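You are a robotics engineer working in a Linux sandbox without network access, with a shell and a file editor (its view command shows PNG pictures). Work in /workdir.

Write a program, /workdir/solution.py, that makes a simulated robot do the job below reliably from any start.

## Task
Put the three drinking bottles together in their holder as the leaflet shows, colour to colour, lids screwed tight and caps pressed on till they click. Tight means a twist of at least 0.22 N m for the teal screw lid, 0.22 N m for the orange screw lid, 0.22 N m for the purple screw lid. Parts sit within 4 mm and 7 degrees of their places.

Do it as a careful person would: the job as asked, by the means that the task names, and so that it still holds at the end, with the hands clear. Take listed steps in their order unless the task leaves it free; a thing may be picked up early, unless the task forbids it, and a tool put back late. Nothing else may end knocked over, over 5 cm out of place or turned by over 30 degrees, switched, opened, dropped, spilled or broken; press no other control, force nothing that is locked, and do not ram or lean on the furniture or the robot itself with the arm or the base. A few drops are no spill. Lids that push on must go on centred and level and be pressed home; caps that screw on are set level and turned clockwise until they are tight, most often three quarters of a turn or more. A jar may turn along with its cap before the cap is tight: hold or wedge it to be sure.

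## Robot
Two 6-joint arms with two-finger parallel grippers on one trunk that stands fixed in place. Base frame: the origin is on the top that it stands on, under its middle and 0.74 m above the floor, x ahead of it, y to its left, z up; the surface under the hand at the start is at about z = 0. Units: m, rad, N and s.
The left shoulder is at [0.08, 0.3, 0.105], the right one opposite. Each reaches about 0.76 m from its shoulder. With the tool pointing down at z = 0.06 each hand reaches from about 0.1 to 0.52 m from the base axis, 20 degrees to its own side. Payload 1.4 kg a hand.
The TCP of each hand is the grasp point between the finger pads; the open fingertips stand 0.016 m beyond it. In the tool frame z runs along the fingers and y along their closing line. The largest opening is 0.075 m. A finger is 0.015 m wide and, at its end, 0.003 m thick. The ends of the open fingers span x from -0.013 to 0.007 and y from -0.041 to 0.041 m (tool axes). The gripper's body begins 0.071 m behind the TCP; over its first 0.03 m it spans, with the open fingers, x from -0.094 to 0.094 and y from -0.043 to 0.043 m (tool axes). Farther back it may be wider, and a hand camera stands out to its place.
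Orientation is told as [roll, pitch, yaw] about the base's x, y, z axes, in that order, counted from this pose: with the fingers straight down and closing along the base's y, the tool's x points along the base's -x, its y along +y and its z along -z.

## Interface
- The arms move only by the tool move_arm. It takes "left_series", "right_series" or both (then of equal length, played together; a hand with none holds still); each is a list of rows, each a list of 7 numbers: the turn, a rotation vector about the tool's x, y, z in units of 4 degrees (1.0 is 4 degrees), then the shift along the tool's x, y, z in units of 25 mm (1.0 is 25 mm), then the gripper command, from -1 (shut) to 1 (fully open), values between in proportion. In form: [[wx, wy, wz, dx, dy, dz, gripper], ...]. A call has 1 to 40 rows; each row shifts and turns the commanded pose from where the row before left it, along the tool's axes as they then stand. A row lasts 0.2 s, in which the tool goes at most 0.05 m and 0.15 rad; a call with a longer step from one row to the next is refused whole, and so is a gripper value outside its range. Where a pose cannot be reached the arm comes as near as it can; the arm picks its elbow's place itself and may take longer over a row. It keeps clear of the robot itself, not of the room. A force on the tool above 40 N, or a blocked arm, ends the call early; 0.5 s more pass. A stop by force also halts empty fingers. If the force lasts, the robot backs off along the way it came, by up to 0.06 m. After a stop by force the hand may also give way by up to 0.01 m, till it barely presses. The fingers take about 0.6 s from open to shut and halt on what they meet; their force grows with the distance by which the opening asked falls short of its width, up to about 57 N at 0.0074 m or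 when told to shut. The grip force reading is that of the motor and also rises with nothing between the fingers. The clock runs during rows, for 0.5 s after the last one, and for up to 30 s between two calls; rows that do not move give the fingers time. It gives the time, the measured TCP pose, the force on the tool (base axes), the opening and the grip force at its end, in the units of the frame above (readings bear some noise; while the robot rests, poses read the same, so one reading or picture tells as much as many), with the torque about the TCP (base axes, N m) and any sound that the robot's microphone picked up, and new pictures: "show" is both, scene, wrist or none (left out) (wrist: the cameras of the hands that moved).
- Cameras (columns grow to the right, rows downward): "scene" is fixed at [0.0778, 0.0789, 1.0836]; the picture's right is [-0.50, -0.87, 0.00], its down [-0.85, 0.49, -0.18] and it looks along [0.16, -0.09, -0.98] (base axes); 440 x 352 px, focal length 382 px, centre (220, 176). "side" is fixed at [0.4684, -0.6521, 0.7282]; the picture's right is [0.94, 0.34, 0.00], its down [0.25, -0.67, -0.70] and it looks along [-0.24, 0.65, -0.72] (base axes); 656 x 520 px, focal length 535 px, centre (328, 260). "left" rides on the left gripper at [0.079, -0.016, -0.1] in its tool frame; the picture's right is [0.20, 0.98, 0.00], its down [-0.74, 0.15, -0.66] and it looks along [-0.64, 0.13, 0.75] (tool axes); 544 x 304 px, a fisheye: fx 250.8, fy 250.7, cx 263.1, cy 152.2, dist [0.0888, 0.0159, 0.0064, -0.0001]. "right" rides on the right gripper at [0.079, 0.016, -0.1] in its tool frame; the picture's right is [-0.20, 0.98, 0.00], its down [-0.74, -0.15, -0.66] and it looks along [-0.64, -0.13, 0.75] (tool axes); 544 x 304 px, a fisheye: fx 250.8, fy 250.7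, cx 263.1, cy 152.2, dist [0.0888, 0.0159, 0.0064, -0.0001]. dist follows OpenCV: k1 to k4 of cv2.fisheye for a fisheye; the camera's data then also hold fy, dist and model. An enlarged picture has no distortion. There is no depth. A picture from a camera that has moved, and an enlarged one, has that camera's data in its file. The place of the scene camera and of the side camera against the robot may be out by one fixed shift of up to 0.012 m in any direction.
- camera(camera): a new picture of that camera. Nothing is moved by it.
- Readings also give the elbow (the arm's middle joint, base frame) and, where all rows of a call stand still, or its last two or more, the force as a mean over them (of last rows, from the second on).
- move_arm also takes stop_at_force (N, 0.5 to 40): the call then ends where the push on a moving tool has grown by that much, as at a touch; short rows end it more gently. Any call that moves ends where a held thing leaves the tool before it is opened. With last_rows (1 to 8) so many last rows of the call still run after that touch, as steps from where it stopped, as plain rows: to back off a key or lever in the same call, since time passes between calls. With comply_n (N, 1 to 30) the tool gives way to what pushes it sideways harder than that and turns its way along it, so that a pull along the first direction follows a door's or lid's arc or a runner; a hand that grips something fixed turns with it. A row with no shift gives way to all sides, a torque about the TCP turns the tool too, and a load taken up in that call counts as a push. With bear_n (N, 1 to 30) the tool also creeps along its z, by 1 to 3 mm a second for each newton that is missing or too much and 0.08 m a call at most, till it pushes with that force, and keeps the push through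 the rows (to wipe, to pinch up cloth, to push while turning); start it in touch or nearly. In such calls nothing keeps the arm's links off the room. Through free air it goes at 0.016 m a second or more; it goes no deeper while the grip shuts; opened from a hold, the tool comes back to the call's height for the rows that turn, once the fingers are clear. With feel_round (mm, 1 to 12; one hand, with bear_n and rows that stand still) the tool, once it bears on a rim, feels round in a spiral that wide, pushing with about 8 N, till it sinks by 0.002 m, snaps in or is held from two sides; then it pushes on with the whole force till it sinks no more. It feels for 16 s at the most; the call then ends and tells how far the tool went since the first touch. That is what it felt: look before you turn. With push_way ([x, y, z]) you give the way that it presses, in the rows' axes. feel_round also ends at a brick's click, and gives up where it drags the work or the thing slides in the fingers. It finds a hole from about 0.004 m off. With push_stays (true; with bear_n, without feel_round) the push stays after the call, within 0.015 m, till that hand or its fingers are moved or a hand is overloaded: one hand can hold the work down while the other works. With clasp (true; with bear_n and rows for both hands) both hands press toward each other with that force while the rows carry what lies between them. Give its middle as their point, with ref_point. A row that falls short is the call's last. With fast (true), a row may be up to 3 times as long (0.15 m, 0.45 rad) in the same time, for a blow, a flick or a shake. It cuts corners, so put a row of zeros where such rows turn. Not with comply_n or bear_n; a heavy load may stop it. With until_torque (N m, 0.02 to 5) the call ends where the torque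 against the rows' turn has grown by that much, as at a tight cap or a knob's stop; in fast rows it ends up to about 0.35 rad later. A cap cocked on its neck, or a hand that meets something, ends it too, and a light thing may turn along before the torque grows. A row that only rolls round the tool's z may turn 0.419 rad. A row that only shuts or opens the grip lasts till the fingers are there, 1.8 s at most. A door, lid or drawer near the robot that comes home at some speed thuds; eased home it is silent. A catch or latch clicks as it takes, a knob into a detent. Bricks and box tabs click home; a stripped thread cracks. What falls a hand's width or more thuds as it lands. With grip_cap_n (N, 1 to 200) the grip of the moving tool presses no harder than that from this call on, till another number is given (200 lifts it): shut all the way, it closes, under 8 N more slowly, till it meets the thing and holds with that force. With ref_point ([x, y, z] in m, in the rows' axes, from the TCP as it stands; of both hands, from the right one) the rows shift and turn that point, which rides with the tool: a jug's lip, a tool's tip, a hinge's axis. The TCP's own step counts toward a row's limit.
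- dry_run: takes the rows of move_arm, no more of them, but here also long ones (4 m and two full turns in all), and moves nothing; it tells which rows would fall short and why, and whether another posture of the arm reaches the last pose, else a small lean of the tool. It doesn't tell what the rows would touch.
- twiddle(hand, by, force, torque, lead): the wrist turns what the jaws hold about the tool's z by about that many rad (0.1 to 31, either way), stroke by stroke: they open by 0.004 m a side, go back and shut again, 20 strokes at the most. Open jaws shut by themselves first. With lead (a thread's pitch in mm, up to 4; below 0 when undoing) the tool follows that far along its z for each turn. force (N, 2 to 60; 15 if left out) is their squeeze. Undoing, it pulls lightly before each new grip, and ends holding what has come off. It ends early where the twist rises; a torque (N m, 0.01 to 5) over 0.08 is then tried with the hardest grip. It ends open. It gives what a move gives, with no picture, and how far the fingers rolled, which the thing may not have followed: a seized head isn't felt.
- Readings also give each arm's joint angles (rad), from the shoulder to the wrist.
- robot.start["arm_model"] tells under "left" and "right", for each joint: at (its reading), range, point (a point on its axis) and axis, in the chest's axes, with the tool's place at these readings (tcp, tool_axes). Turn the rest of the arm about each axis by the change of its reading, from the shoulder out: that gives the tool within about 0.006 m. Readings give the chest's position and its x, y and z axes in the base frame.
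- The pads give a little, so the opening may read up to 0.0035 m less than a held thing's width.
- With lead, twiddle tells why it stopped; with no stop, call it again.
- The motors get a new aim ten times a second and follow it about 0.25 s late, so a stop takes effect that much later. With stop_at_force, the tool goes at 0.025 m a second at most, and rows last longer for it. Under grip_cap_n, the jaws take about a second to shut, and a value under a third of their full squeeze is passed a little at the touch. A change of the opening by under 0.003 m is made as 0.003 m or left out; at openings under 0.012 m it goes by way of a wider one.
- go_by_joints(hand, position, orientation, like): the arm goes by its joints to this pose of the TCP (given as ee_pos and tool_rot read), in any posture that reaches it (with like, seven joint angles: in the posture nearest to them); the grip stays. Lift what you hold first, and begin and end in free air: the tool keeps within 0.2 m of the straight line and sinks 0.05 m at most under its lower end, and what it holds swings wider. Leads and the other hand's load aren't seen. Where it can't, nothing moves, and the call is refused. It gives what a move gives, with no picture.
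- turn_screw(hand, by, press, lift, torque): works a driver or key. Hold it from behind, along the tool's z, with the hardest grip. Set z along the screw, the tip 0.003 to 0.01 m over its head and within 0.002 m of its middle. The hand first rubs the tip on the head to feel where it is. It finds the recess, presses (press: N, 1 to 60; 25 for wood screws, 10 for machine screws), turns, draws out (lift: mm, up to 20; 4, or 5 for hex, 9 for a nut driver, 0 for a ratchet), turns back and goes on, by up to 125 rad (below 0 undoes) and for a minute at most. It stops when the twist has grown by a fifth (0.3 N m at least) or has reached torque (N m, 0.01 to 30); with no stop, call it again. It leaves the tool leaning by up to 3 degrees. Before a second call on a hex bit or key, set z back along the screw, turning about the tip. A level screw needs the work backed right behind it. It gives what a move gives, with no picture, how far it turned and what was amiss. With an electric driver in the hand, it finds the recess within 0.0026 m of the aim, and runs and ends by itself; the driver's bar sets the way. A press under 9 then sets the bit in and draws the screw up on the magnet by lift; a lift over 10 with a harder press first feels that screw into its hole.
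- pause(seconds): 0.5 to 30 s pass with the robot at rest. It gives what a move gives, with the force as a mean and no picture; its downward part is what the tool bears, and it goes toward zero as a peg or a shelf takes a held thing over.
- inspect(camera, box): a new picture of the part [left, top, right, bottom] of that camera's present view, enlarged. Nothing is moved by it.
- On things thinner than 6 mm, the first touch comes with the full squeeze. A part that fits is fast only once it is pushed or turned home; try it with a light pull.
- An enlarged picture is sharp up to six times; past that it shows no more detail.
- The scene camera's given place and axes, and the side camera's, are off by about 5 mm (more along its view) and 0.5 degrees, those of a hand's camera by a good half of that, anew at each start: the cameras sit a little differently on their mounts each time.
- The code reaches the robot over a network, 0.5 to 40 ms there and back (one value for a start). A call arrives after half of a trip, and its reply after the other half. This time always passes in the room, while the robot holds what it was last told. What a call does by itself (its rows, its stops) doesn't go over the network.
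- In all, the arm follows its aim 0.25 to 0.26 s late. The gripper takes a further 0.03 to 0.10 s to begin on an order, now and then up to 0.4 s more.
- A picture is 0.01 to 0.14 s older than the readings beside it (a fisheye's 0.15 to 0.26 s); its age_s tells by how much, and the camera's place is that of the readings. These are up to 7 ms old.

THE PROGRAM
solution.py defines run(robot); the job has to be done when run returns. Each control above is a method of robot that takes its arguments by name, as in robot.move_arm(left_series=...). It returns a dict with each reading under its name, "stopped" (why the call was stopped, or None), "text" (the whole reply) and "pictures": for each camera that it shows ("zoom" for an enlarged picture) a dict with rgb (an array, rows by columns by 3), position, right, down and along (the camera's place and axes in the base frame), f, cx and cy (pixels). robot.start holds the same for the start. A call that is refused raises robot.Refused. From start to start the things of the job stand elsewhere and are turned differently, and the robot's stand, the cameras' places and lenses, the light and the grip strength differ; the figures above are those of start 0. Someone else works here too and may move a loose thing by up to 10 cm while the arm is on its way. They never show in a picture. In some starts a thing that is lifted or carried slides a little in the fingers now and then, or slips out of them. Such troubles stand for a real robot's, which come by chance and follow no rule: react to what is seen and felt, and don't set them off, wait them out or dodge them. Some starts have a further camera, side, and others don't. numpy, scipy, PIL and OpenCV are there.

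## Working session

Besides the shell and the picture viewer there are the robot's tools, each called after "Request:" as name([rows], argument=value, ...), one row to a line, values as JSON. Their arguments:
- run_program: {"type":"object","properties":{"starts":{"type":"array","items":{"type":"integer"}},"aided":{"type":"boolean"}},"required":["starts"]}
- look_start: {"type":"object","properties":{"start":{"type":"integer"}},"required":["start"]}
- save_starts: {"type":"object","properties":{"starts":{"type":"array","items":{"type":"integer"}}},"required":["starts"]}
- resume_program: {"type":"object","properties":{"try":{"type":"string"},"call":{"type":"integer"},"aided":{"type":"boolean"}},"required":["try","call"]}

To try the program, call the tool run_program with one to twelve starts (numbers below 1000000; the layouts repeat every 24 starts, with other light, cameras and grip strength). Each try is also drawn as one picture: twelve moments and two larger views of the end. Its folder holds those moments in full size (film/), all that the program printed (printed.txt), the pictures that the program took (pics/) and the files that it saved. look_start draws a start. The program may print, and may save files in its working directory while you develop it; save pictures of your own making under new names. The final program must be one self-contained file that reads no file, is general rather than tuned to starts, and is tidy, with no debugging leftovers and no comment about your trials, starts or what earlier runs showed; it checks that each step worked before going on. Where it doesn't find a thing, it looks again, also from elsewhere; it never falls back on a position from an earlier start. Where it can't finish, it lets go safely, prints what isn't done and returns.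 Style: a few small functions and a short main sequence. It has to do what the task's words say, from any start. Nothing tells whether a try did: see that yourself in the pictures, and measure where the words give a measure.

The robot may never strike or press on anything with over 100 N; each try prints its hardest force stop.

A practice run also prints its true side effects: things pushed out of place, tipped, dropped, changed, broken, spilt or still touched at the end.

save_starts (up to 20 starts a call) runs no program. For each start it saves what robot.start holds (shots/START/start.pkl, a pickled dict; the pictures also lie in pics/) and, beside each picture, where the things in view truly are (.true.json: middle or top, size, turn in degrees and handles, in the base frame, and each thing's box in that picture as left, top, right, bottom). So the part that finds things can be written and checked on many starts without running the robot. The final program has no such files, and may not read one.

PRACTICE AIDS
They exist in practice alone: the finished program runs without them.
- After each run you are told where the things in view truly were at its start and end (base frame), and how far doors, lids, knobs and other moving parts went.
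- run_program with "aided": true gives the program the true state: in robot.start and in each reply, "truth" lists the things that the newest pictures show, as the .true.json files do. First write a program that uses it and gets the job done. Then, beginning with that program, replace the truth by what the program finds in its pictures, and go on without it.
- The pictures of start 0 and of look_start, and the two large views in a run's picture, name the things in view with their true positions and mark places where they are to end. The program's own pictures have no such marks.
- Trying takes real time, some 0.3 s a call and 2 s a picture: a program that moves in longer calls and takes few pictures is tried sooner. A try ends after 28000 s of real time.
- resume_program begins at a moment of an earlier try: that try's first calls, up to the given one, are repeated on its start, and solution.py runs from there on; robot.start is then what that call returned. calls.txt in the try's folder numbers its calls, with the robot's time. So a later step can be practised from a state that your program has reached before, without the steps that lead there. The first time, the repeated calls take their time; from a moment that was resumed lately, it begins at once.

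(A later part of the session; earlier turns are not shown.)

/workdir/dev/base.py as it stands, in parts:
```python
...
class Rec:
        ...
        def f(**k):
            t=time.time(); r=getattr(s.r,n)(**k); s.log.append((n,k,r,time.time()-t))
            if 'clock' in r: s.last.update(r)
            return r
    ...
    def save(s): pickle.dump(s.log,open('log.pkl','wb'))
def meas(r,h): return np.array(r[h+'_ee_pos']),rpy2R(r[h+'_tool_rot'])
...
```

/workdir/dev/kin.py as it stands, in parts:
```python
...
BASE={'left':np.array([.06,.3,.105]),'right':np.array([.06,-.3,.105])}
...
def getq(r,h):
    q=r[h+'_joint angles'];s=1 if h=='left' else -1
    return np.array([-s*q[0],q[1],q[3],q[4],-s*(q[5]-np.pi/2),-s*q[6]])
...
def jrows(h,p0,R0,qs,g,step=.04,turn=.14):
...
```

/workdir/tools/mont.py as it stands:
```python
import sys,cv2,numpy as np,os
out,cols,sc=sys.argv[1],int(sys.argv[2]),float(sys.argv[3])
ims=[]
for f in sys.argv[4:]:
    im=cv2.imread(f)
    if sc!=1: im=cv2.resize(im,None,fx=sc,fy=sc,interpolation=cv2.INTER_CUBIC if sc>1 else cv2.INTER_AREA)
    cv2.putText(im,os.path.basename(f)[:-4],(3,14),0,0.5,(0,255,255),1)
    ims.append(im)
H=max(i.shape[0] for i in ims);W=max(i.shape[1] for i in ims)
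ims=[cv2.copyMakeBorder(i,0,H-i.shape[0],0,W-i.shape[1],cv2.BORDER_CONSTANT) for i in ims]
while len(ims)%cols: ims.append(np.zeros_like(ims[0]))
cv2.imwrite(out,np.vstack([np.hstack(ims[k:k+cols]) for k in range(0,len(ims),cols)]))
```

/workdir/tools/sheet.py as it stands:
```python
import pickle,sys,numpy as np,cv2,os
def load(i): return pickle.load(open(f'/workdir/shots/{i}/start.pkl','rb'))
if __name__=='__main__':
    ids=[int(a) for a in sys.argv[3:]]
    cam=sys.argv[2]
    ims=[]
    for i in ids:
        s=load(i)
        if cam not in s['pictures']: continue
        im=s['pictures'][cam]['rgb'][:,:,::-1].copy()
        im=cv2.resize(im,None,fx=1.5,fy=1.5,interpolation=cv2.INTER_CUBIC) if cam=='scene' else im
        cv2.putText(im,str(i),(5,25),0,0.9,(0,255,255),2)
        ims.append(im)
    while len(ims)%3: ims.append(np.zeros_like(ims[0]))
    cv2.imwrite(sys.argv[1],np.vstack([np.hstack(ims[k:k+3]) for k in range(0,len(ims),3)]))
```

Request:
run_program(starts=[0,3,8,23], aided=true)

```text
start 0: the program ran to its end; ended at 49 s after 44 calls; force stops 0; side effects: none; picture: runs/006_start0/film.png
truly, at the start (base frame, m): teal drinking bottle middle [0.395, 0.193, 0.065], turned 21.0 degrees; white fruit basket middle [0.22, 0.459, 0.037], turned -73.0 degrees; white straw middle [0.46, -0.206, 0.083], turned -90.0 degrees; orange drinking bottle middle [0.166, 0.126, 0.029], turned 93.0 degrees; white fruit basket middle [0.242, 0.305, 0.045], turned 57.0 degrees; white straw middle [0.46, -0.282, 0.083], turned -90.0 degrees; purple drinking bottle middle [0.494, 0.091, 0.029], turned 176.0 degrees; white fruit basket middle [0.499, 0.399, 0.045], turned -85.0 degrees; white straw middle [0.46, -0.358, 0.083], turned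 -90.0 degrees; teal screw lid middle [0.354, -0.354, 0.026], turned 180.0 degrees; teal dust cap middle [0.251, -0.355, 0.026], turned 26.0 degrees; orange screw lid middle [0.364, -0.197, 0.026], turned 145.0 degrees; orange dust cap middle [0.21, -0.2, 0.022], turned -46.0 degrees; purple screw lid middle [0.373, -0.282, 0.026], turned -90.0 degrees; purple dust cap middle [0.172, -0.287, 0.018], turned -92.0 degrees; grey bottle board middle [0.368, 0.298, 0.025], turned -90.0 degrees
truly, at the end (base frame, m): teal drinking bottle middle [0.395, 0.193, 0.065], turned 21.0 degrees; white fruit basket middle [0.22, 0.459, 0.037], turned -73.0 degrees; white straw middle [0.46, -0.206, 0.083], turned -90.0 degrees; orange drinking bottle middle [0.166, 0.126, 0.029], turned 93.0 degrees; white fruit basket middle [0.242, 0.305, 0.045], turned 57.0 degrees; white straw middle [0.46, -0.282, 0.083], turned -90.0 degrees; purple drinking bottle middle [0.494, 0.091, 0.029], turned 176.0 degrees; white fruit basket middle [0.499, 0.399, 0.045], turned -85.0 degrees; white straw middle [0.46, -0.358, 0.083], turned -90.0 degrees; teal screw lid middle [0.354, -0.354, 0.026], turned 180.0 degrees; teal dust cap middle [0.251, -0.355, 0.026], turned 26.0 degrees; orange screw lid middle [0.364, -0.197, 0.026], turned 145.0 degrees; orange dust cap middle [0.21, -0.2, 0.022], turned -46.0 degrees; purple screw lid middle [0.373, -0.282, 0.026], turned -90.0 degrees; purple dust cap middle [0.172, -0.287, 0.018], turned -92.0 degrees; grey bottle board middle [0.368, 0.298, 0.025], turned -90.0 degrees
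1798331009.7440326
4 1.4 None [array([ 0. ,  0.1, -0.2,  0.1, -0.1,  0. ]), array([ 0. , -0.2,  0.6, -0.4,  0.1,  0.1])] 1.8 []
15 5.4 None [array([-0.2, -0.1,  0.2, -0.2, -0.2, -0.7]), array([-0.2,  0.6, -0.8,  0.6,  0.1, -0.2])] 4.7 []
3 7.1 None [array([-0.2, -0.1, -0. , -0.2,  0. ,  0. ]), array([-0. , -0.7,  1. , -0.4, -0.5, -0.5])] 1.6 []
5 10.1 None [array([ 0. , -0.1,  0.2,  0.2,  0.2,  0.3])] 3.0 []
14 14.6 None [array([ 0.3, -0.1,  0.2, -0.1,  0.2,  0.1]), array([-0.3,  0.5, -0.5,  0.1,  0.2, -0. ])] 4.4 []
13 18.3 None [array([-0.3,  0.4, -0.1,  0.3, -0.4, -0.2]), array([ 0.7, -0.1, -0.2, -0.2,  0.5,  0.5])] 3.4 []
20 23.3 None [array([ 0.1,  0. , -0.3,  0.1,  0.5, -0.3]), array([-0.3,  0.2, -0.6,  0.1, -0.5,  0.3])] 5.8 []
18 28.5 None [array([ 0. , -0.2,  0.1, -0.1, -0.1,  0.5]), array([ 0.2, -0.2,  0.7, -0.1,  0.3, -0.1])] 6.5 []
5 31.4 None [array([ 0.8,  0.4, -0.2, -0.1,  0.7,  0.5])] 3.6 []
3 33.7 None [array([ 0.1, -0.7,  0.3, -0.2, -0.3,  0. ])] 2.9 []
6 35.9 None [array([ 0.1,  0.2, -0.3,  0.3,  0.4, -0. ]), array([-0.2,  0.1, -0.2, -0.3,  0.1, -0.2])] 3.0 []
6 38.0 None [array([-0.5,  0.4, -0.2,  0.2, -0.7,  0.2]), array([ 0.2, -0.4,  0.8, -0.3,  0.2, -0.2])] 2.3 []
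2 40.7 None [array([ 0.5, -0.6,  0.6, -0.5,  0.3, -0.1])] 3.1 []
2 42.0 None [array([-0.7,  0.1, -0.4,  0.4, -0.3, -0.4]), array([-0.3,  0.7, -1.2,  0.7, -0.4,  0.2])] 1.6 []
6 44.2 None [array([ 0.2,  0.3, -0.5,  0.1,  0.3,  0.2]), array([ 0.4,  0. ,  0. , -0.1,  0.3, -0. ])] 3.1 []
6 46.5 None [array([-0.1, -0.1,  0.5, -0.2, -0.3, -0.1]), array([-0.3, -0.2,  0.2, -0.1,  0.1, -0.1])] 3.0 []
3 49.3 None [array([-0.3, -0.4,  0.4, -0.5, -0.1, -0.2])] 3.6 []
118.80085134506226 [('camera', 1.4), ('move_arm', 3.0), ('camera', 2.1), ('camera', 1.3), ('move_arm', 3.6), ('camera', 1.8)]

start 3: the program ran to its end; ended at 44 s after 44 calls; force stops 0; side effects: none; picture: runs/006_start3/film.png
truly, at the start (base frame, m): teal drinking bottle middle [0.591, 0.435, 0.029], turned 90.0 degrees; white fruit basket middle [0.234, 0.398, 0.045], turned 4.0 degrees; white straw middle [0.472, -0.205, 0.083], turned -90.0 degrees; orange drinking bottle middle [0.39, 0.2, 0.065], turned -169.0 degrees; white fruit basket middle [0.234, 0.28, 0.045], turned 44.0 degrees; white straw middle [0.472, -0.281, 0.083], turned -90.0 degrees; purple drinking bottle middle [0.477, 0.289, 0.065], turned -154.0 degrees; white fruit basket middle [0.357, 0.363, 0.045], turned 19.0 degrees; white straw middle [0.473, -0.357, 0.083], turned -90.0 degrees; teal screw lid middle [0.4, -0.39, 0.026], turned -146.0 degrees; teal dust cap middle [0.152, -0.433, 0.018], turned 163.0 degrees; orange screw lid middle [0.385, -0.205, 0.026], turned -90.0 degrees; orange dust cap middle [0.259, -0.209, 0.026], turned -71.0 degrees; purple screw lid middle [0.385, -0.281, 0.026], turned -90.0 degrees; purple dust cap middle [0.292, -0.349, 0.026], turned 39.0 degrees; grey bottle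 board middle [0.368, 0.298, 0.025], turned -90.0 degrees
truly, at the end (base frame, m): teal drinking bottle middle [0.591, 0.435, 0.029], turned 90.0 degrees; white fruit basket middle [0.234, 0.398, 0.045], turned 4.0 degrees; white straw middle [0.472, -0.205, 0.083], turned -90.0 degrees; orange drinking bottle middle [0.39, 0.2, 0.065], turned -169.0 degrees; white fruit basket middle [0.234, 0.28, 0.045], turned 44.0 degrees; white straw middle [0.472, -0.281, 0.083], turned -90.0 degrees; purple drinking bottle middle [0.477, 0.289, 0.065], turned -154.0 degrees; white fruit basket middle [0.357, 0.363, 0.045], turned 19.0 degrees; white straw middle [0.473, -0.357, 0.083], turned -90.0 degrees; teal screw lid middle [0.4, -0.39, 0.026], turned -146.0 degrees; teal dust cap middle [0.152, -0.433, 0.018], turned 163.0 degrees; orange screw lid middle [0.385, -0.205, 0.026], turned -90.0 degrees; orange dust cap middle [0.259, -0.209, 0.026], turned -71.0 degrees; purple screw lid middle [0.385, -0.281, 0.026], turned -90.0 degrees; purple dust cap middle [0.292, -0.349, 0.026], turned 39.0 degrees; grey straw board middle [0.38, -0.281, 0.027], turned -90.0 degrees
1798331011.1102915
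4 1.4 None [array([ 0. , -0.3,  0.9,  0. ,  0. , -0.1]), array([ 0. ,  0.2, -0.5,  0.2,  0.2,  0.1])] 1.4 []
16 5.8 None [array([ 0.2,  0.5, -0.9, -0. ,  0.3,  0.5]), array([ 0. , -0.3,  0.4, -0.1, -0.4,  0.1])] 4.8 []
3 7.2 None [array([ 0.4, -0.1,  0.3, -0.3, -0.3, -0. ]), array([-0.2, -0.3,  0.5,  0. ,  0.1, -0.6])] 2.3 []
4 8.9 None [array([-0.2,  0.2, -0.1,  0.1,  0. ,  0. ]), array([ 0. ,  0.1, -0.4, -0.1,  0. ,  0.1])] 1.6 []
6 11.2 None [array([-0.2, -0.2, -0.4,  0.2,  0. , -0.1]), array([-0.6,  0.1, -0.2, -0.1, -0. , -0.3])] 2.4 []
4 13.7 None [array([-1.3, -0.2,  0.4, -0.2, -0.9, -0.7])] 2.4 []
17 18.8 None [array([ 1.1, -0.6,  1.1, -0.9,  0.5,  0.6])] 4.7 []
15 22.7 None [array([-0.8,  0.6, -0.7,  0.5, -0.4, -0.4]), array([ 0.4,  0.2, -0.1,  0. , -0.1,  0.5])] 4.2 []
8 25.8 None [array([-0.3,  0.2, -0.5,  0.3, -0.6, -0.5]), array([ 0.1, -0.5,  0. ,  0.3,  0. , -0.6])] 3.3 []
2 27.9 None [array([ 0.2,  0.1,  1. , -1.2,  0.1,  0.4])] 1.8 []
2 29.5 None [array([-0.5, -0.1, -0.6,  1.2, -0.4, -0.9]), array([ 0.1,  0. ,  0.4, -0.4,  0.4,  0.9])] 1.9 []
2 30.9 None [array([ 0.1,  0.2,  1.3, -1.5,  0.4,  0.9]), array([-0.3,  0.6, -1.3,  0.7, -0.5, -0.5])] 1.6 []
3 33.2 None [array([-0. , -0.5, -1. ,  1.3, -0.2, -0.5])] 2.8 []
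8 36.5 None [array([-0.6,  0.8, -0.6,  0. , -0.4, -0.2])] 3.9 []
7 39.2 None [array([ 0.8, -0.9,  1. , -0. ,  0.3,  0.2]), array([ 0.1, -0.5, -0.1,  0.2,  0.2, -0.4])] 3.0 []
6 41.3 None [array([-0.8,  0.7, -1.2,  0.4, -0.6, -0.7]), array([-0.1, -0.5,  1.2, -0.9,  0. ,  0.1])] 2.7 []
9 43.9 None [array([ 1.5,  0.3,  0.1, -0.5,  1. ,  0.8]), array([ 0.1,  0.4,  0. , -0.2, -0.3,  0.4])] 3.4 []
104.23537015914917 [('move_arm', 2.7), ('camera', 1.7), ('camera', 1.5), ('move_arm', 3.4), ('camera', 1.9), ('camera', 1.8)]

start 8: the program ran to its end; ended at 36 s after 46 calls; force stops 0; side effects: none; picture: runs/006_start8/film.png
truly, at the start (base frame, m): teal drinking bottle middle [0.474, 0.299, 0.065], turned 81.0 degrees; white fruit basket middle [0.294, 0.455, 0.037], turned -177.0 degrees; white straw middle [0.46, -0.206, 0.083], turned -90.0 degrees; orange drinking bottle middle [0.381, 0.209, 0.065], turned -121.0 degrees; white fruit basket middle [0.188, 0.423, 0.037], turned -139.0 degrees; white straw middle [0.459, -0.282, 0.083], turned -90.0 degrees; purple drinking bottle middle [0.453, 0.406, 0.065], turned 83.0 degrees; white fruit basket middle [0.157, 0.141, 0.022], turned 99.0 degrees; white straw middle [0.46, -0.358, 0.083], turned -90.0 degrees; teal screw lid middle [0.386, -0.385, 0.026], turned 119.0 degrees; teal dust cap middle [0.177, -0.314, 0.018], turned -161.0 degrees; orange screw lid middle [0.411, -0.213, 0.026], turned -93.0 degrees; orange dust cap middle [0.259, -0.318, 0.026], turned -64.0 degrees; purple screw lid middle [0.373, -0.282, 0.026], turned -90.0 degrees; purple dust cap middle [0.161, -0.231, 0.018], turned -125.0 degrees; grey straw board middle [0.368, -0.282, 0.027], turned -90.0 degrees
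truly, at the end (base frame, m): teal drinking bottle middle [0.474, 0.299, 0.065], turned 81.0 degrees; white fruit basket middle [0.294, 0.455, 0.037], turned -177.0 degrees; white straw middle [0.46, -0.206, 0.083], turned -90.0 degrees; orange drinking bottle middle [0.381, 0.209, 0.065], turned -121.0 degrees; white fruit basket middle [0.188, 0.423, 0.037], turned -139.0 degrees; white straw middle [0.46, -0.281, 0.083], turned -90.0 degrees; purple drinking bottle middle [0.453, 0.406, 0.065], turned 83.0 degrees; white fruit basket middle [0.157, 0.141, 0.022], turned 99.0 degrees; white straw middle [0.46, -0.358, 0.083], turned -90.0 degrees; teal screw lid middle [0.386, -0.385, 0.026], turned 119.0 degrees; teal dust cap middle [0.177, -0.314, 0.018], turned -161.0 degrees; orange screw lid middle [0.411, -0.213, 0.026], turned -93.0 degrees; orange dust cap middle [0.259, -0.318, 0.026], turned -64.0 degrees; purple screw lid middle [0.373, -0.282, 0.026], turned -90.0 degrees; purple dust cap middle [0.161, -0.231, 0.018], turned -125.0 degrees; grey straw board middle [0.368, -0.282, 0.027], turned -90.0 degrees
1798331007.5420818
4 1.4 None [array([-0.1,  0.3,  0. , -0.1, -0.1, -0.1]), array([ 0. ,  0.1,  0.1, -0.1,  0. ,  0. ])] 2.0 []
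18 5.7 None [array([-0.1, -0.5,  0.6, -0.5, -0.2, -0. ]), array([ 0.2,  0.3, -0.5,  0.3,  0.3, -0.1])] 4.6 []
5 8.0 None [array([-0.9,  0.5, -0.6,  0.3, -0.7, -1. ]), array([-0.4, -0.5,  0.3,  0. , -0.5,  0. ])] 2.4 []
3 9.6 None [array([ 0.4, -0.4,  0.6, -0.2,  0.8,  0.8]), array([ 0.5,  0.4,  0.1, -0.4,  0.3,  0.1])] 1.7 []
4 11.0 None [array([ 0.2,  0.1, -0.5, -0.1,  0.3,  0.2]), array([-0.3, -0.2,  0.1,  0.2, -0.1,  0.1])] 1.5 []
4 12.6 None [array([-0.1,  0.9, -1.2,  1. , -0.7, -0.7]), array([ 0.1,  0.4, -0.7,  0.4,  0.2, -0. ])] 1.7 []
7 15.5 None [array([ 0.2, -0.6,  0.8, -0.9,  0.5,  0.2]), array([ 0.3, -0.4,  0.2,  0. ,  0.2,  0.2])] 2.6 []
9 18.1 None [array([-0.2,  0.1, -0.1,  0.4, -0.2,  0.1]), array([-0.1, -0. ,  0.2, -0.2, -0.2, -0.3])] 2.8 []
4 19.8 None [array([-0. , -0. ,  0.1, -0. , -0.3, -0.1]), array([ 0.1,  0.2, -0.5, -0. , -0. ,  0.2])] 2.3 []
3 22.1 None [array([-0.3,  0.1,  0.2, -0.2, -0.1, -0.3])] 2.4 []
4 23.6 None [array([-0.2,  0.1,  0.1, -0. , -0.2, -0.5]), array([ 0.3,  0.2, -0.1,  0.1,  0.3,  0.1])] 1.8 []
5 25.9 None [array([ 0.4,  0.2, -0.5,  0.2, -0. ,  0.2]), array([-0.5, -0.4,  0.5, -0.4, -0.3, -0.5])] 2.5 []
2 27.3 None [array([-0.1, -0.2,  0.4, -0.2, -0. ,  0.2]), array([ 0.1,  0.5, -0.6,  0.2,  0.1,  0.4])] 1.9 []
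3 28.7 None [array([ 0.6,  0.2, -0.8,  0.5,  0.8,  0.4]), array([ 0. , -0. ,  0.5, -0.5, -0.3, -0. ])] 2.0 []
3 31.1 None [array([-0. , -0.1,  0.6, -0.1, -0.1,  0. ])] 2.7 []
3 33.4 None [array([-0.7, -0. ,  0.1, -0.2, -0.5, -0.6])] 2.5 []
3 35.7 None [array([ 0.3,  0.1, -0. , -0. ,  0.2,  0.2]), array([-0.1,  0.7, -0.8,  0.4,  0.3, -0.3])] 3.2 []
97.03046607971191 [('camera', 1.4), ('move_arm', 2.5), ('camera', 1.5), ('move_arm', 3.2), ('camera', 2.1), ('camera', 1.6)]

start 23: the program ran to its end; ended at 37 s after 46 calls; force stops 0; side effects: none; picture: runs/006_start23/film.png
truly, at the start (base frame, m): teal drinking bottle middle [0.493, 0.281, 0.065], turned 140.0 degrees; white fruit basket middle [0.174, 0.34, 0.037], turned -80.0 degrees; white straw middle [0.46, -0.213, 0.083], turned -89.0 degrees; orange drinking bottle middle [0.39, 0.195, 0.065], turned 170.0 degrees; white fruit basket middle [0.306, 0.298, 0.045], turned -90.0 degrees; white straw middle [0.461, -0.289, 0.083], turned -89.0 degrees; purple drinking bottle middle [0.385, 0.332, 0.065], turned 160.0 degrees; white fruit basket middle [0.259, 0.213, 0.045], turned 33.0 degrees; white straw middle [0.461, -0.367, 0.083], turned -87.0 degrees; teal screw lid middle [0.354, -0.384, 0.026], turned -50.0 degrees; teal dust cap middle [0.22, -0.277, 0.023], turned -57.0 degrees; orange screw lid middle [0.397, -0.248, 0.026], turned 139.0 degrees; orange dust cap middle [0.224, -0.376, 0.024], turned -136.0 degrees; purple screw lid middle [0.518, -0.309, 0.024], turned 94.0 degrees; purple dust cap middle [0.283, -0.215, 0.026], turned -89.0 degrees; grey bottle board middle [0.368, 0.298, 0.025], turned -90.0 degrees
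truly, at the end (base frame, m): teal drinking bottle middle [0.493, 0.281, 0.065], turned 140.0 degrees; white fruit basket middle [0.174, 0.34, 0.037], turned -80.0 degrees; white straw middle [0.46, -0.213, 0.083], turned -89.0 degrees; orange drinking bottle middle [0.39, 0.195, 0.065], turned 170.0 degrees; white fruit basket middle [0.306, 0.298, 0.045], turned -90.0 degrees; white straw middle [0.461, -0.289, 0.083], turned -89.0 degrees; purple drinking bottle middle [0.385, 0.332, 0.065], turned 160.0 degrees; white fruit basket middle [0.259, 0.213, 0.045], turned 33.0 degrees; white straw middle [0.461, -0.367, 0.083], turned -87.0 degrees; teal screw lid middle [0.354, -0.384, 0.026], turned -50.0 degrees; teal dust cap middle [0.22, -0.277, 0.023], turned -57.0 degrees; orange screw lid middle [0.397, -0.248, 0.026], turned 139.0 degrees; orange dust cap middle [0.224, -0.376, 0.024], turned -136.0 degrees; purple screw lid middle [0.518, -0.309, 0.024], turned 94.0 degrees; purple dust cap middle [0.283, -0.215, 0.026], turned -89.0 degrees; grey straw board middle [0.369, -0.29, 0.027], turned -89.0 degrees
1798331009.257757
4 1.4 None [array([0.3, 0.1, 0. , 0. , 0.2, 0.3]), array([ 0.1,  0.3, -0.1,  0.1,  0.1,  0.1])] 1.4 []
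16 5.5 None [array([-0.2,  0.2,  0.2, -0.2, -0.1, -0.4]), array([ 0.1, -0.3, -0.2,  0.1,  0.2,  0.4])] 3.6 []
4 8.1 None [array([-0.3, -0.4,  0.1, -0.3, -0.6, -0.1]), array([-0.1, -0.2,  0.3,  0. , -0. , -0.3])] 2.3 []
8 11.0 None [array([ 0.2, -0.2,  0.4,  0.2,  0.1,  0.1]), array([-0. ,  0.9, -1. ,  0.4,  0.2,  0.2])] 3.2 []
3 12.4 None [array([-0.1,  0.6, -0.6,  0.3,  0.2,  0.1]), array([-0. , -0.4,  0.3, -0. , -0.2, -0. ])] 1.4 []
5 15.0 None [array([ 0.5,  0.3, -0.2,  0. ,  0.3,  0.1]), array([ 0.1,  0.1, -0.1,  0.1,  0.1,  0.1])] 1.9 []
5 17.8 None [array([-0.5, -0.4,  0.2,  0. , -0.4,  0.1])] 2.7 []
3 20.1 None [array([ 0.4, -0.2, -0.2,  0.3,  0.3,  0.3])] 2.2 []
7 23.1 None [array([-0. ,  0.3,  0.2, -0.4, -0. , -0.2]), array([ 0.1, -0.3,  0.6, -0.3, -0. ,  0.6])] 2.7 []
4 25.1 None [array([-0.9, -0.5,  0.8, -0.8, -0.7, -0.7]), array([ 0.4,  0.2,  0.6, -0.9,  0.2, -0.3])] 1.9 []
4 27.3 None [array([ 0.6, -0.1, -0.2,  0.1,  0.8,  0.4]), array([ 0. , -0.1, -0.2,  0.4,  0.1,  0.7])] 2.4 []
2 28.8 None [array([-0.3,  0.4,  0.9, -0.4, -0.2,  0. ]), array([ 0.2,  0.2, -0.5, -0.1, -0.3, -0.5])] 1.8 []
3 30.3 None [array([ 0.6, -0.9, -0.7,  1.1,  0.5,  0.4]), array([ 0.8,  0.2, -0.6,  1. ,  0.1,  1.4])] 1.9 []
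2 32.5 None [array([-0. ,  1.5, -0.7, -0.6,  0. , -0.4])] 2.8 []
3 34.5 None [array([-0.7,  0.1, -0.4,  0.3, -0.5, -0.5]), array([-0.3, -0.1,  0. , -0.4,  0.2, -0.8])] 2.5 []
2 35.6 None [array([-0.5, -0.6,  0.1,  0.6, -0.6, -0.5]), array([-0.5,  0.1, -0.6,  0.6, -0.3, -0.3])] 1.5 []
2 36.7 None [array([ 0.3,  0.1,  0.3, -0.4,  0.3,  0.4]), array([ 0.2,  0.2,  0.2, -0.1, -0.2,  0. ])] 1.3 []
94.15301275253296 [('move_arm', 1.5), ('camera', 1.4), ('camera', 1.3), ('move_arm', 1.3), ('camera', 1.6), ('camera', 1.4)]
```

```bash
cd /workdir; for d in $(ls -d runs/* | tail -4); do head -1 $d/printed.txt; tail -1 $d/printed.txt; done; cat $d/printed.txt
```

```text
1798331009.7440326
118.80085134506226 [('camera', 1.4), ('move_arm', 3.0), ('camera', 2.1), ('camera', 1.3), ('move_arm', 3.6), ('camera', 1.8)]
1798331009.257757
94.15301275253296 [('move_arm', 1.5), ('camera', 1.4), ('camera', 1.3), ('move_arm', 1.3), ('camera', 1.6), ('camera', 1.4)]
1798331011.1102915
104.23537015914917 [('move_arm', 2.7), ('camera', 1.7), ('camera', 1.5), ('move_arm', 3.4), ('camera', 1.9), ('camera', 1.8)]
1798331007.5420818
97.03046607971191 [('camera', 1.4), ('move_arm', 2.5), ('camera', 1.5), ('move_arm', 3.2), ('camera', 2.1), ('camera', 1.6)]
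1798331007.5420818
4 1.4 None [array([-0.1,  0.3,  0. , -0.1, -0.1, -0.1]), array([ 0. ,  0.1,  0.1, -0.1,  0. ,  0. ])] 2.0 []
18 5.7 None [array([-0.1, -0.5,  0.6, -0.5, -0.2, -0. ]), array([ 0.2,  0.3, -0.5,  0.3,  0.3, -0.1])] 4.6 []
5 8.0 None [array([-0.9,  0.5, -0.6,  0.3, -0.7, -1. ]), array([-0.4, -0.5,  0.3,  0. , -0.5,  0. ])] 2.4 []
3 9.6 None [array([ 0.4, -0.4,  0.6, -0.2,  0.8,  0.8]), array([ 0.5,  0.4,  0.1, -0.4,  0.3,  0.1])] 1.7 []
4 11.0 None [array([ 0.2,  0.1, -0.5, -0.1,  0.3,  0.2]), array([-0.3, -0.2,  0.1,  0.2, -0.1,  0.1])] 1.5 []
4 12.6 None [array([-0.1,  0.9, -1.2,  1. , -0.7, -0.7]), array([ 0.1,  0.4, -0.7,  0.4,  0.2, -0. ])] 1.7 []
7 15.5 None [array([ 0.2, -0.6,  0.8, -0.9,  0.5,  0.2]), array([ 0.3, -0.4,  0.2,  0. ,  0.2,  0.2])] 2.6 []
9 18.1 None [array([-0.2,  0.1, -0.1,  0.4, -0.2,  0.1]), array([-0.1, -0. ,  0.2, -0.2, -0.2, -0.3])] 2.8 []
4 19.8 None [array([-0. , -0. ,  0.1, -0. , -0.3, -0.1]), array([ 0.1,  0.2, -0.5, -0. , -0. ,  0.2])] 2.3 []
3 22.1 None [array([-0.3,  0.1,  0.2, -0.2, -0.1, -0.3])] 2.4 []
4 23.6 None [array([-0.2,  0.1,  0.1, -0. , -0.2, -0.5]), array([ 0.3,  0.2, -0.1,  0.1,  0.3,  0.1])] 1.8 []
5 25.9 None [array([ 0.4,  0.2, -0.5,  0.2, -0. ,  0.2]), array([-0.5, -0.4,  0.5, -0.4, -0.3, -0.5])] 2.5 []
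2 27.3 None [array([-0.1, -0.2,  0.4, -0.2, -0. ,  0.2]), array([ 0.1,  0.5, -0.6,  0.2,  0.1,  0.4])] 1.9 []
3 28.7 None [array([ 0.6,  0.2, -0.8,  0.5,  0.8,  0.4]), array([ 0. , -0. ,  0.5, -0.5, -0.3, -0. ])] 2.0 []
3 31.1 None [array([-0. , -0.1,  0.6, -0.1, -0.1,  0. ])] 2.7 []
3 33.4 None [array([-0.7, -0. ,  0.1, -0.2, -0.5, -0.6])] 2.5 []
3 35.7 None [array([ 0.3,  0.1, -0. , -0. ,  0.2,  0.2]), array([-0.1,  0.7, -0.8,  0.4,  0.3, -0.3])] 3.2 []
97.03046607971191 [('camera', 1.4), ('move_arm', 2.5), ('camera', 1.5), ('move_arm', 3.2), ('camera', 2.1), ('camera', 1.6)]
```

```bash
cd /workdir/dev; cat > vis0.py <<'E'
from base import *
import json
class View:
    def __init__(s,p):
        s.rgb=p['rgb'];s.R=np.array([p['right'],p['down'],p['along']],float).T
        u,_,vt=np.linalg.svd(s.R);s.R=u@vt
        s.p=np.array(p['position'],float)
        s.f=np.array([p['f'],p.get('fy',p['f'])]);s.c=np.array([p['cx'],p['cy']])-.5;s.dist=p.get('dist')
    def px(s,P):
        X=(P-s.p)@s.R
        if s.dist is None: return X[...,:2]/np.maximum(X[...,2:],1e-3)*s.f+s.c
        r=np.hypot(X[...,0],X[...,1])+1e-9;t=np.arctan2(r,X[...,2]);k=s.dist;u=t*t
        return X[...,:2]*(t*(1+u*(k[0]+u*(k[1]+u*(k[2]+u*k[3]))))/r)[...,None]*s.f+s.c
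    def ray(s,uv):
        d=(np.asarray(uv,float)-s.c)/s.f
        if s.dist is not None:
            r=np.hypot(d[...,0],d[...,1])+1e-9;t=r.copy();k=s.dist
            for _ in range(8):u=t*t;t=r/(1+u*(k[0]+u*(k[1]+u*(k[2]+u*k[3]))))
            d=d*(np.tan(np.minimum(t,1.5))/r)[...,None]
        d=np.concatenate([d,np.ones_like(d[...,:1])],-1)@s.R.T
        return d/np.linalg.norm(d,axis=-1,keepdims=True)
def loadpic(f):
    p=json.load(open(f[:-4]+'.json'));p['rgb']=cv2.imread(f)[:,:,::-1].copy();return p
def circles(view,prof,p,a,sc=1,img=None):
    im=cv2.resize(view.rgb[:,:,::-1],None,fx=sc,fy=sc,interpolation=cv2.INTER_CUBIC) if img is None else img
    e1=np.cross(a,view.p-p);e1/=np.linalg.norm(e1);e2=np.cross(a,e1)
    t=np.linspace(0,2*np.pi,48,endpoint=False)[:,None]
    for r,h in prof:
        P=p+a*h/1000+r/1000*(np.cos(t)*e1+np.sin(t)*e2)
        for u in view.px(P): cv2.circle(im,tuple(((u+.5)*sc*16-8).astype(int)),16,(0,0,255),-1,cv2.LINE_AA,4)
    return im
E
cat > e3.py <<'E'
import sys; sys.path.insert(0,'/workdir/dev')
from kin import *
from vis0 import *
def run(robot):
    robot=Rec(robot)
    T=robot.start['truth']
    def move(goal,fast=False,**k):
        rr={h:jrows(h,*meas(robot.last,h),[getq(robot.last,h)]+goal[h],1,*((.12,.4) if fast else())) for h in goal}
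        n=max(map(len,rr.values()))+2
        rr={h:v+[[0,0,0,0,0,0,1]]*(n-len(v)) for h,v in rr.items()}
        return robot.move_arm(**{h+'_series':v for h,v in rr.items()},fast=fast,**k)
    def zoom(cam,view,c,r):
        u=view.px(np.array(c));w=r/np.linalg.norm(view.p-c)*view.f[0]
        H,W=view.rgb.shape[:2]
        b=[max(0,u[0]-w),max(0,u[1]-w),min(W,u[0]+w),min(H,u[1]+w)]
        try: robot.inspect(camera=cam,box=[int(x) for x in b])
        except robot.Refused as e: print(e)
    try:
        move({h:[getq(robot.last,h)+[0,-.35,0,0,0,0]] for h in BASE})
        move({h:[np.array([s*1.3,-.5,1.5,1.2,0,0])] for h,s in(('left',1),('right',-1))})
        v=View(robot.camera(camera='side')['pictures']['side'])
        for t in T:
            if 'board' not in t['name']: zoom('side',v,t['centre'],max(t['size'])*.62)
        zoom('side',v,[.34,.158,.02],.15)
        v=View(robot.camera(camera='scene')['pictures']['scene'])
        zoom('scene',v,[.34,.158,.02],.14)
    finally: robot.save()
E
cp e3.py ../solution.py; cd ..; python3 tools/sheet.py view/a.png side 10 11 5 3 21 16
```

```text
(no output)
```

Request:
run_program(starts=[10], aided=true)

```text
start 10: the program ran to its end; ended at 5 s after 22 calls; force stops 0; side effects: none; picture: runs/007_start10/film.png
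truly, at the start (base frame, m): teal drinking bottle middle [0.592, 0.399, 0.029], turned 78.0 degrees; white fruit basket middle [0.17, 0.515, 0.037], turned -47.0 degrees; white straw middle [0.468, -0.058, 0.083], turned -87.0 degrees; orange drinking bottle middle [0.448, 0.246, 0.029], turned -1.0 degrees; white fruit basket middle [0.256, 0.453, 0.045], turned -77.0 degrees; white straw middle [0.472, -0.134, 0.083], turned -87.0 degrees; purple drinking bottle middle [0.252, 0.346, 0.065], turned -30.0 degrees; white fruit basket middle [0.345, 0.348, 0.045], turned 164.0 degrees; white straw middle [0.475, -0.21, 0.083], turned -87.0 degrees; teal screw lid middle [0.307, -0.031, 0.026], turned 93.0 degrees; teal dust cap middle [0.144, -0.164, 0.018], turned -12.0 degrees; orange screw lid middle [0.381, -0.062, 0.026], turned -87.0 degrees; orange dust cap middle [0.279, -0.181, 0.026], turned -170.0 degrees; purple screw lid middle [0.385, -0.138, 0.026], turned -87.0 degrees; purple dust cap middle [0.276, -0.108, 0.026], turned -46.0 degrees; wooden bottle holder middle [0.34, 0.158, 0.017], turned -90.0 degrees
truly, at the end (base frame, m): teal drinking bottle middle [0.592, 0.399, 0.029], turned 78.0 degrees; white fruit basket middle [0.17, 0.515, 0.037], turned -47.0 degrees; white straw middle [0.468, -0.058, 0.083], turned -87.0 degrees; orange drinking bottle middle [0.448, 0.246, 0.029], turned -1.0 degrees; white fruit basket middle [0.256, 0.453, 0.045], turned -77.0 degrees; white straw middle [0.472, -0.134, 0.083], turned -87.0 degrees; purple drinking bottle middle [0.252, 0.346, 0.065], turned -30.0 degrees; white fruit basket middle [0.345, 0.348, 0.045], turned 164.0 degrees; white straw middle [0.475, -0.21, 0.083], turned -87.0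 degrees; teal screw lid middle [0.307, -0.031, 0.026], turned 93.0 degrees; teal dust cap middle [0.144, -0.164, 0.018], turned -12.0 degrees; orange screw lid middle [0.381, -0.062, 0.026], turned -87.0 degrees; orange dust cap middle [0.279, -0.181, 0.026], turned -170.0 degrees; purple screw lid middle [0.385, -0.138, 0.026], turned -87.0 degrees; purple dust cap middle [0.276, -0.108, 0.026], turned -46.0 degrees; yellow tube middle [0.085, -0.552, 0.004]
```

View /workdir/view/a.png

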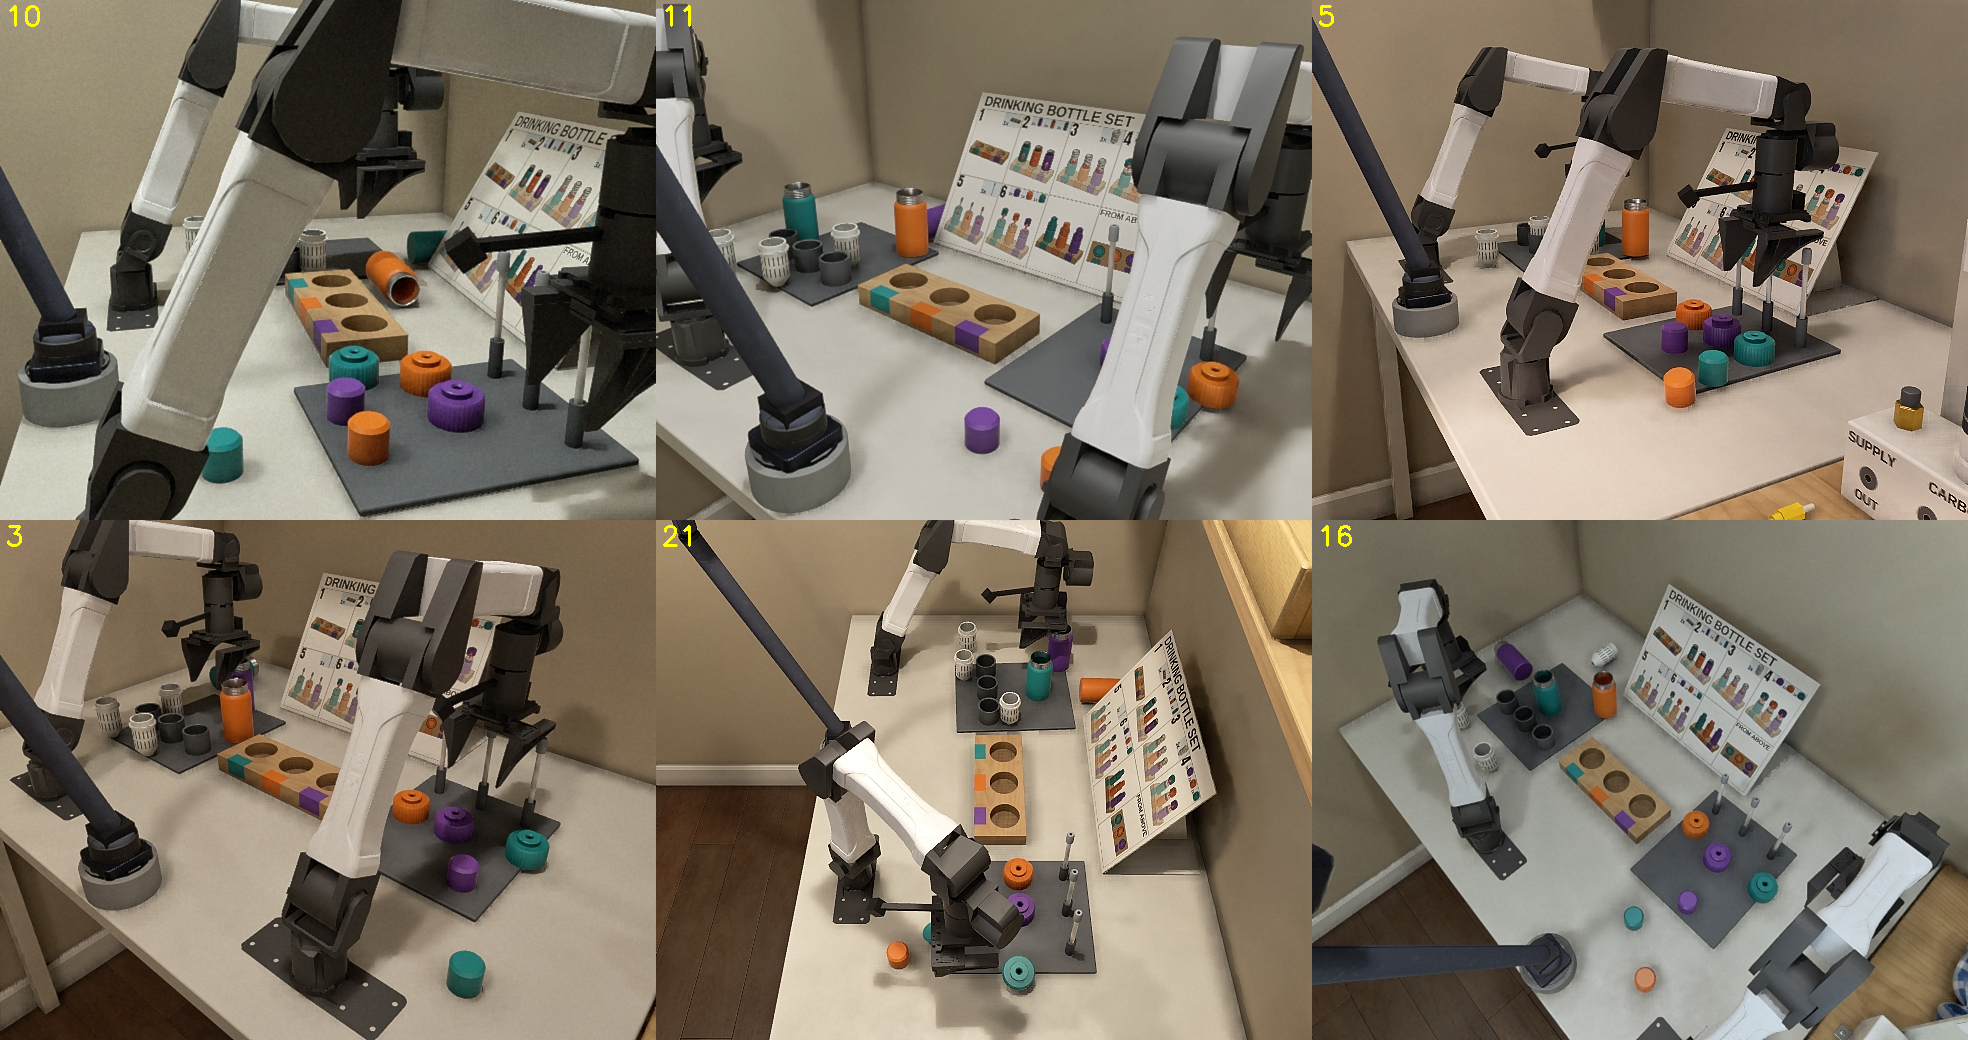

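```bash
cd /workdir; ls runs/007_start10/pics/*zoom.png | xargs -n1 basename | tr '\n' ' '; python3 tools/mont.py view/a.png 5 0.6 $(ls runs/007_start10/pics/*zoom.png); python3 -c "
import pickle
l=pickle.load(open('runs/007_start10/log.pkl','rb'))
print([ (t['name'],t['size']) for t in l[0][2]['truth'] if 'holder' in t['name']])"
```

```text
004_zoom.png 005_zoom.png 006_zoom.png 007_zoom.png 008_zoom.png 009_zoom.png 010_zoom.png 011_zoom.png 012_zoom.png 013_zoom.png 015_zoom.png 016_zoom.png 017_zoom.png 018_zoom.png 019_zoom.png 020_zoom.png 021_zoom.png 023_zoom.png [('wooden bottle holder', [0.27, 0.104, 0.034])]
```

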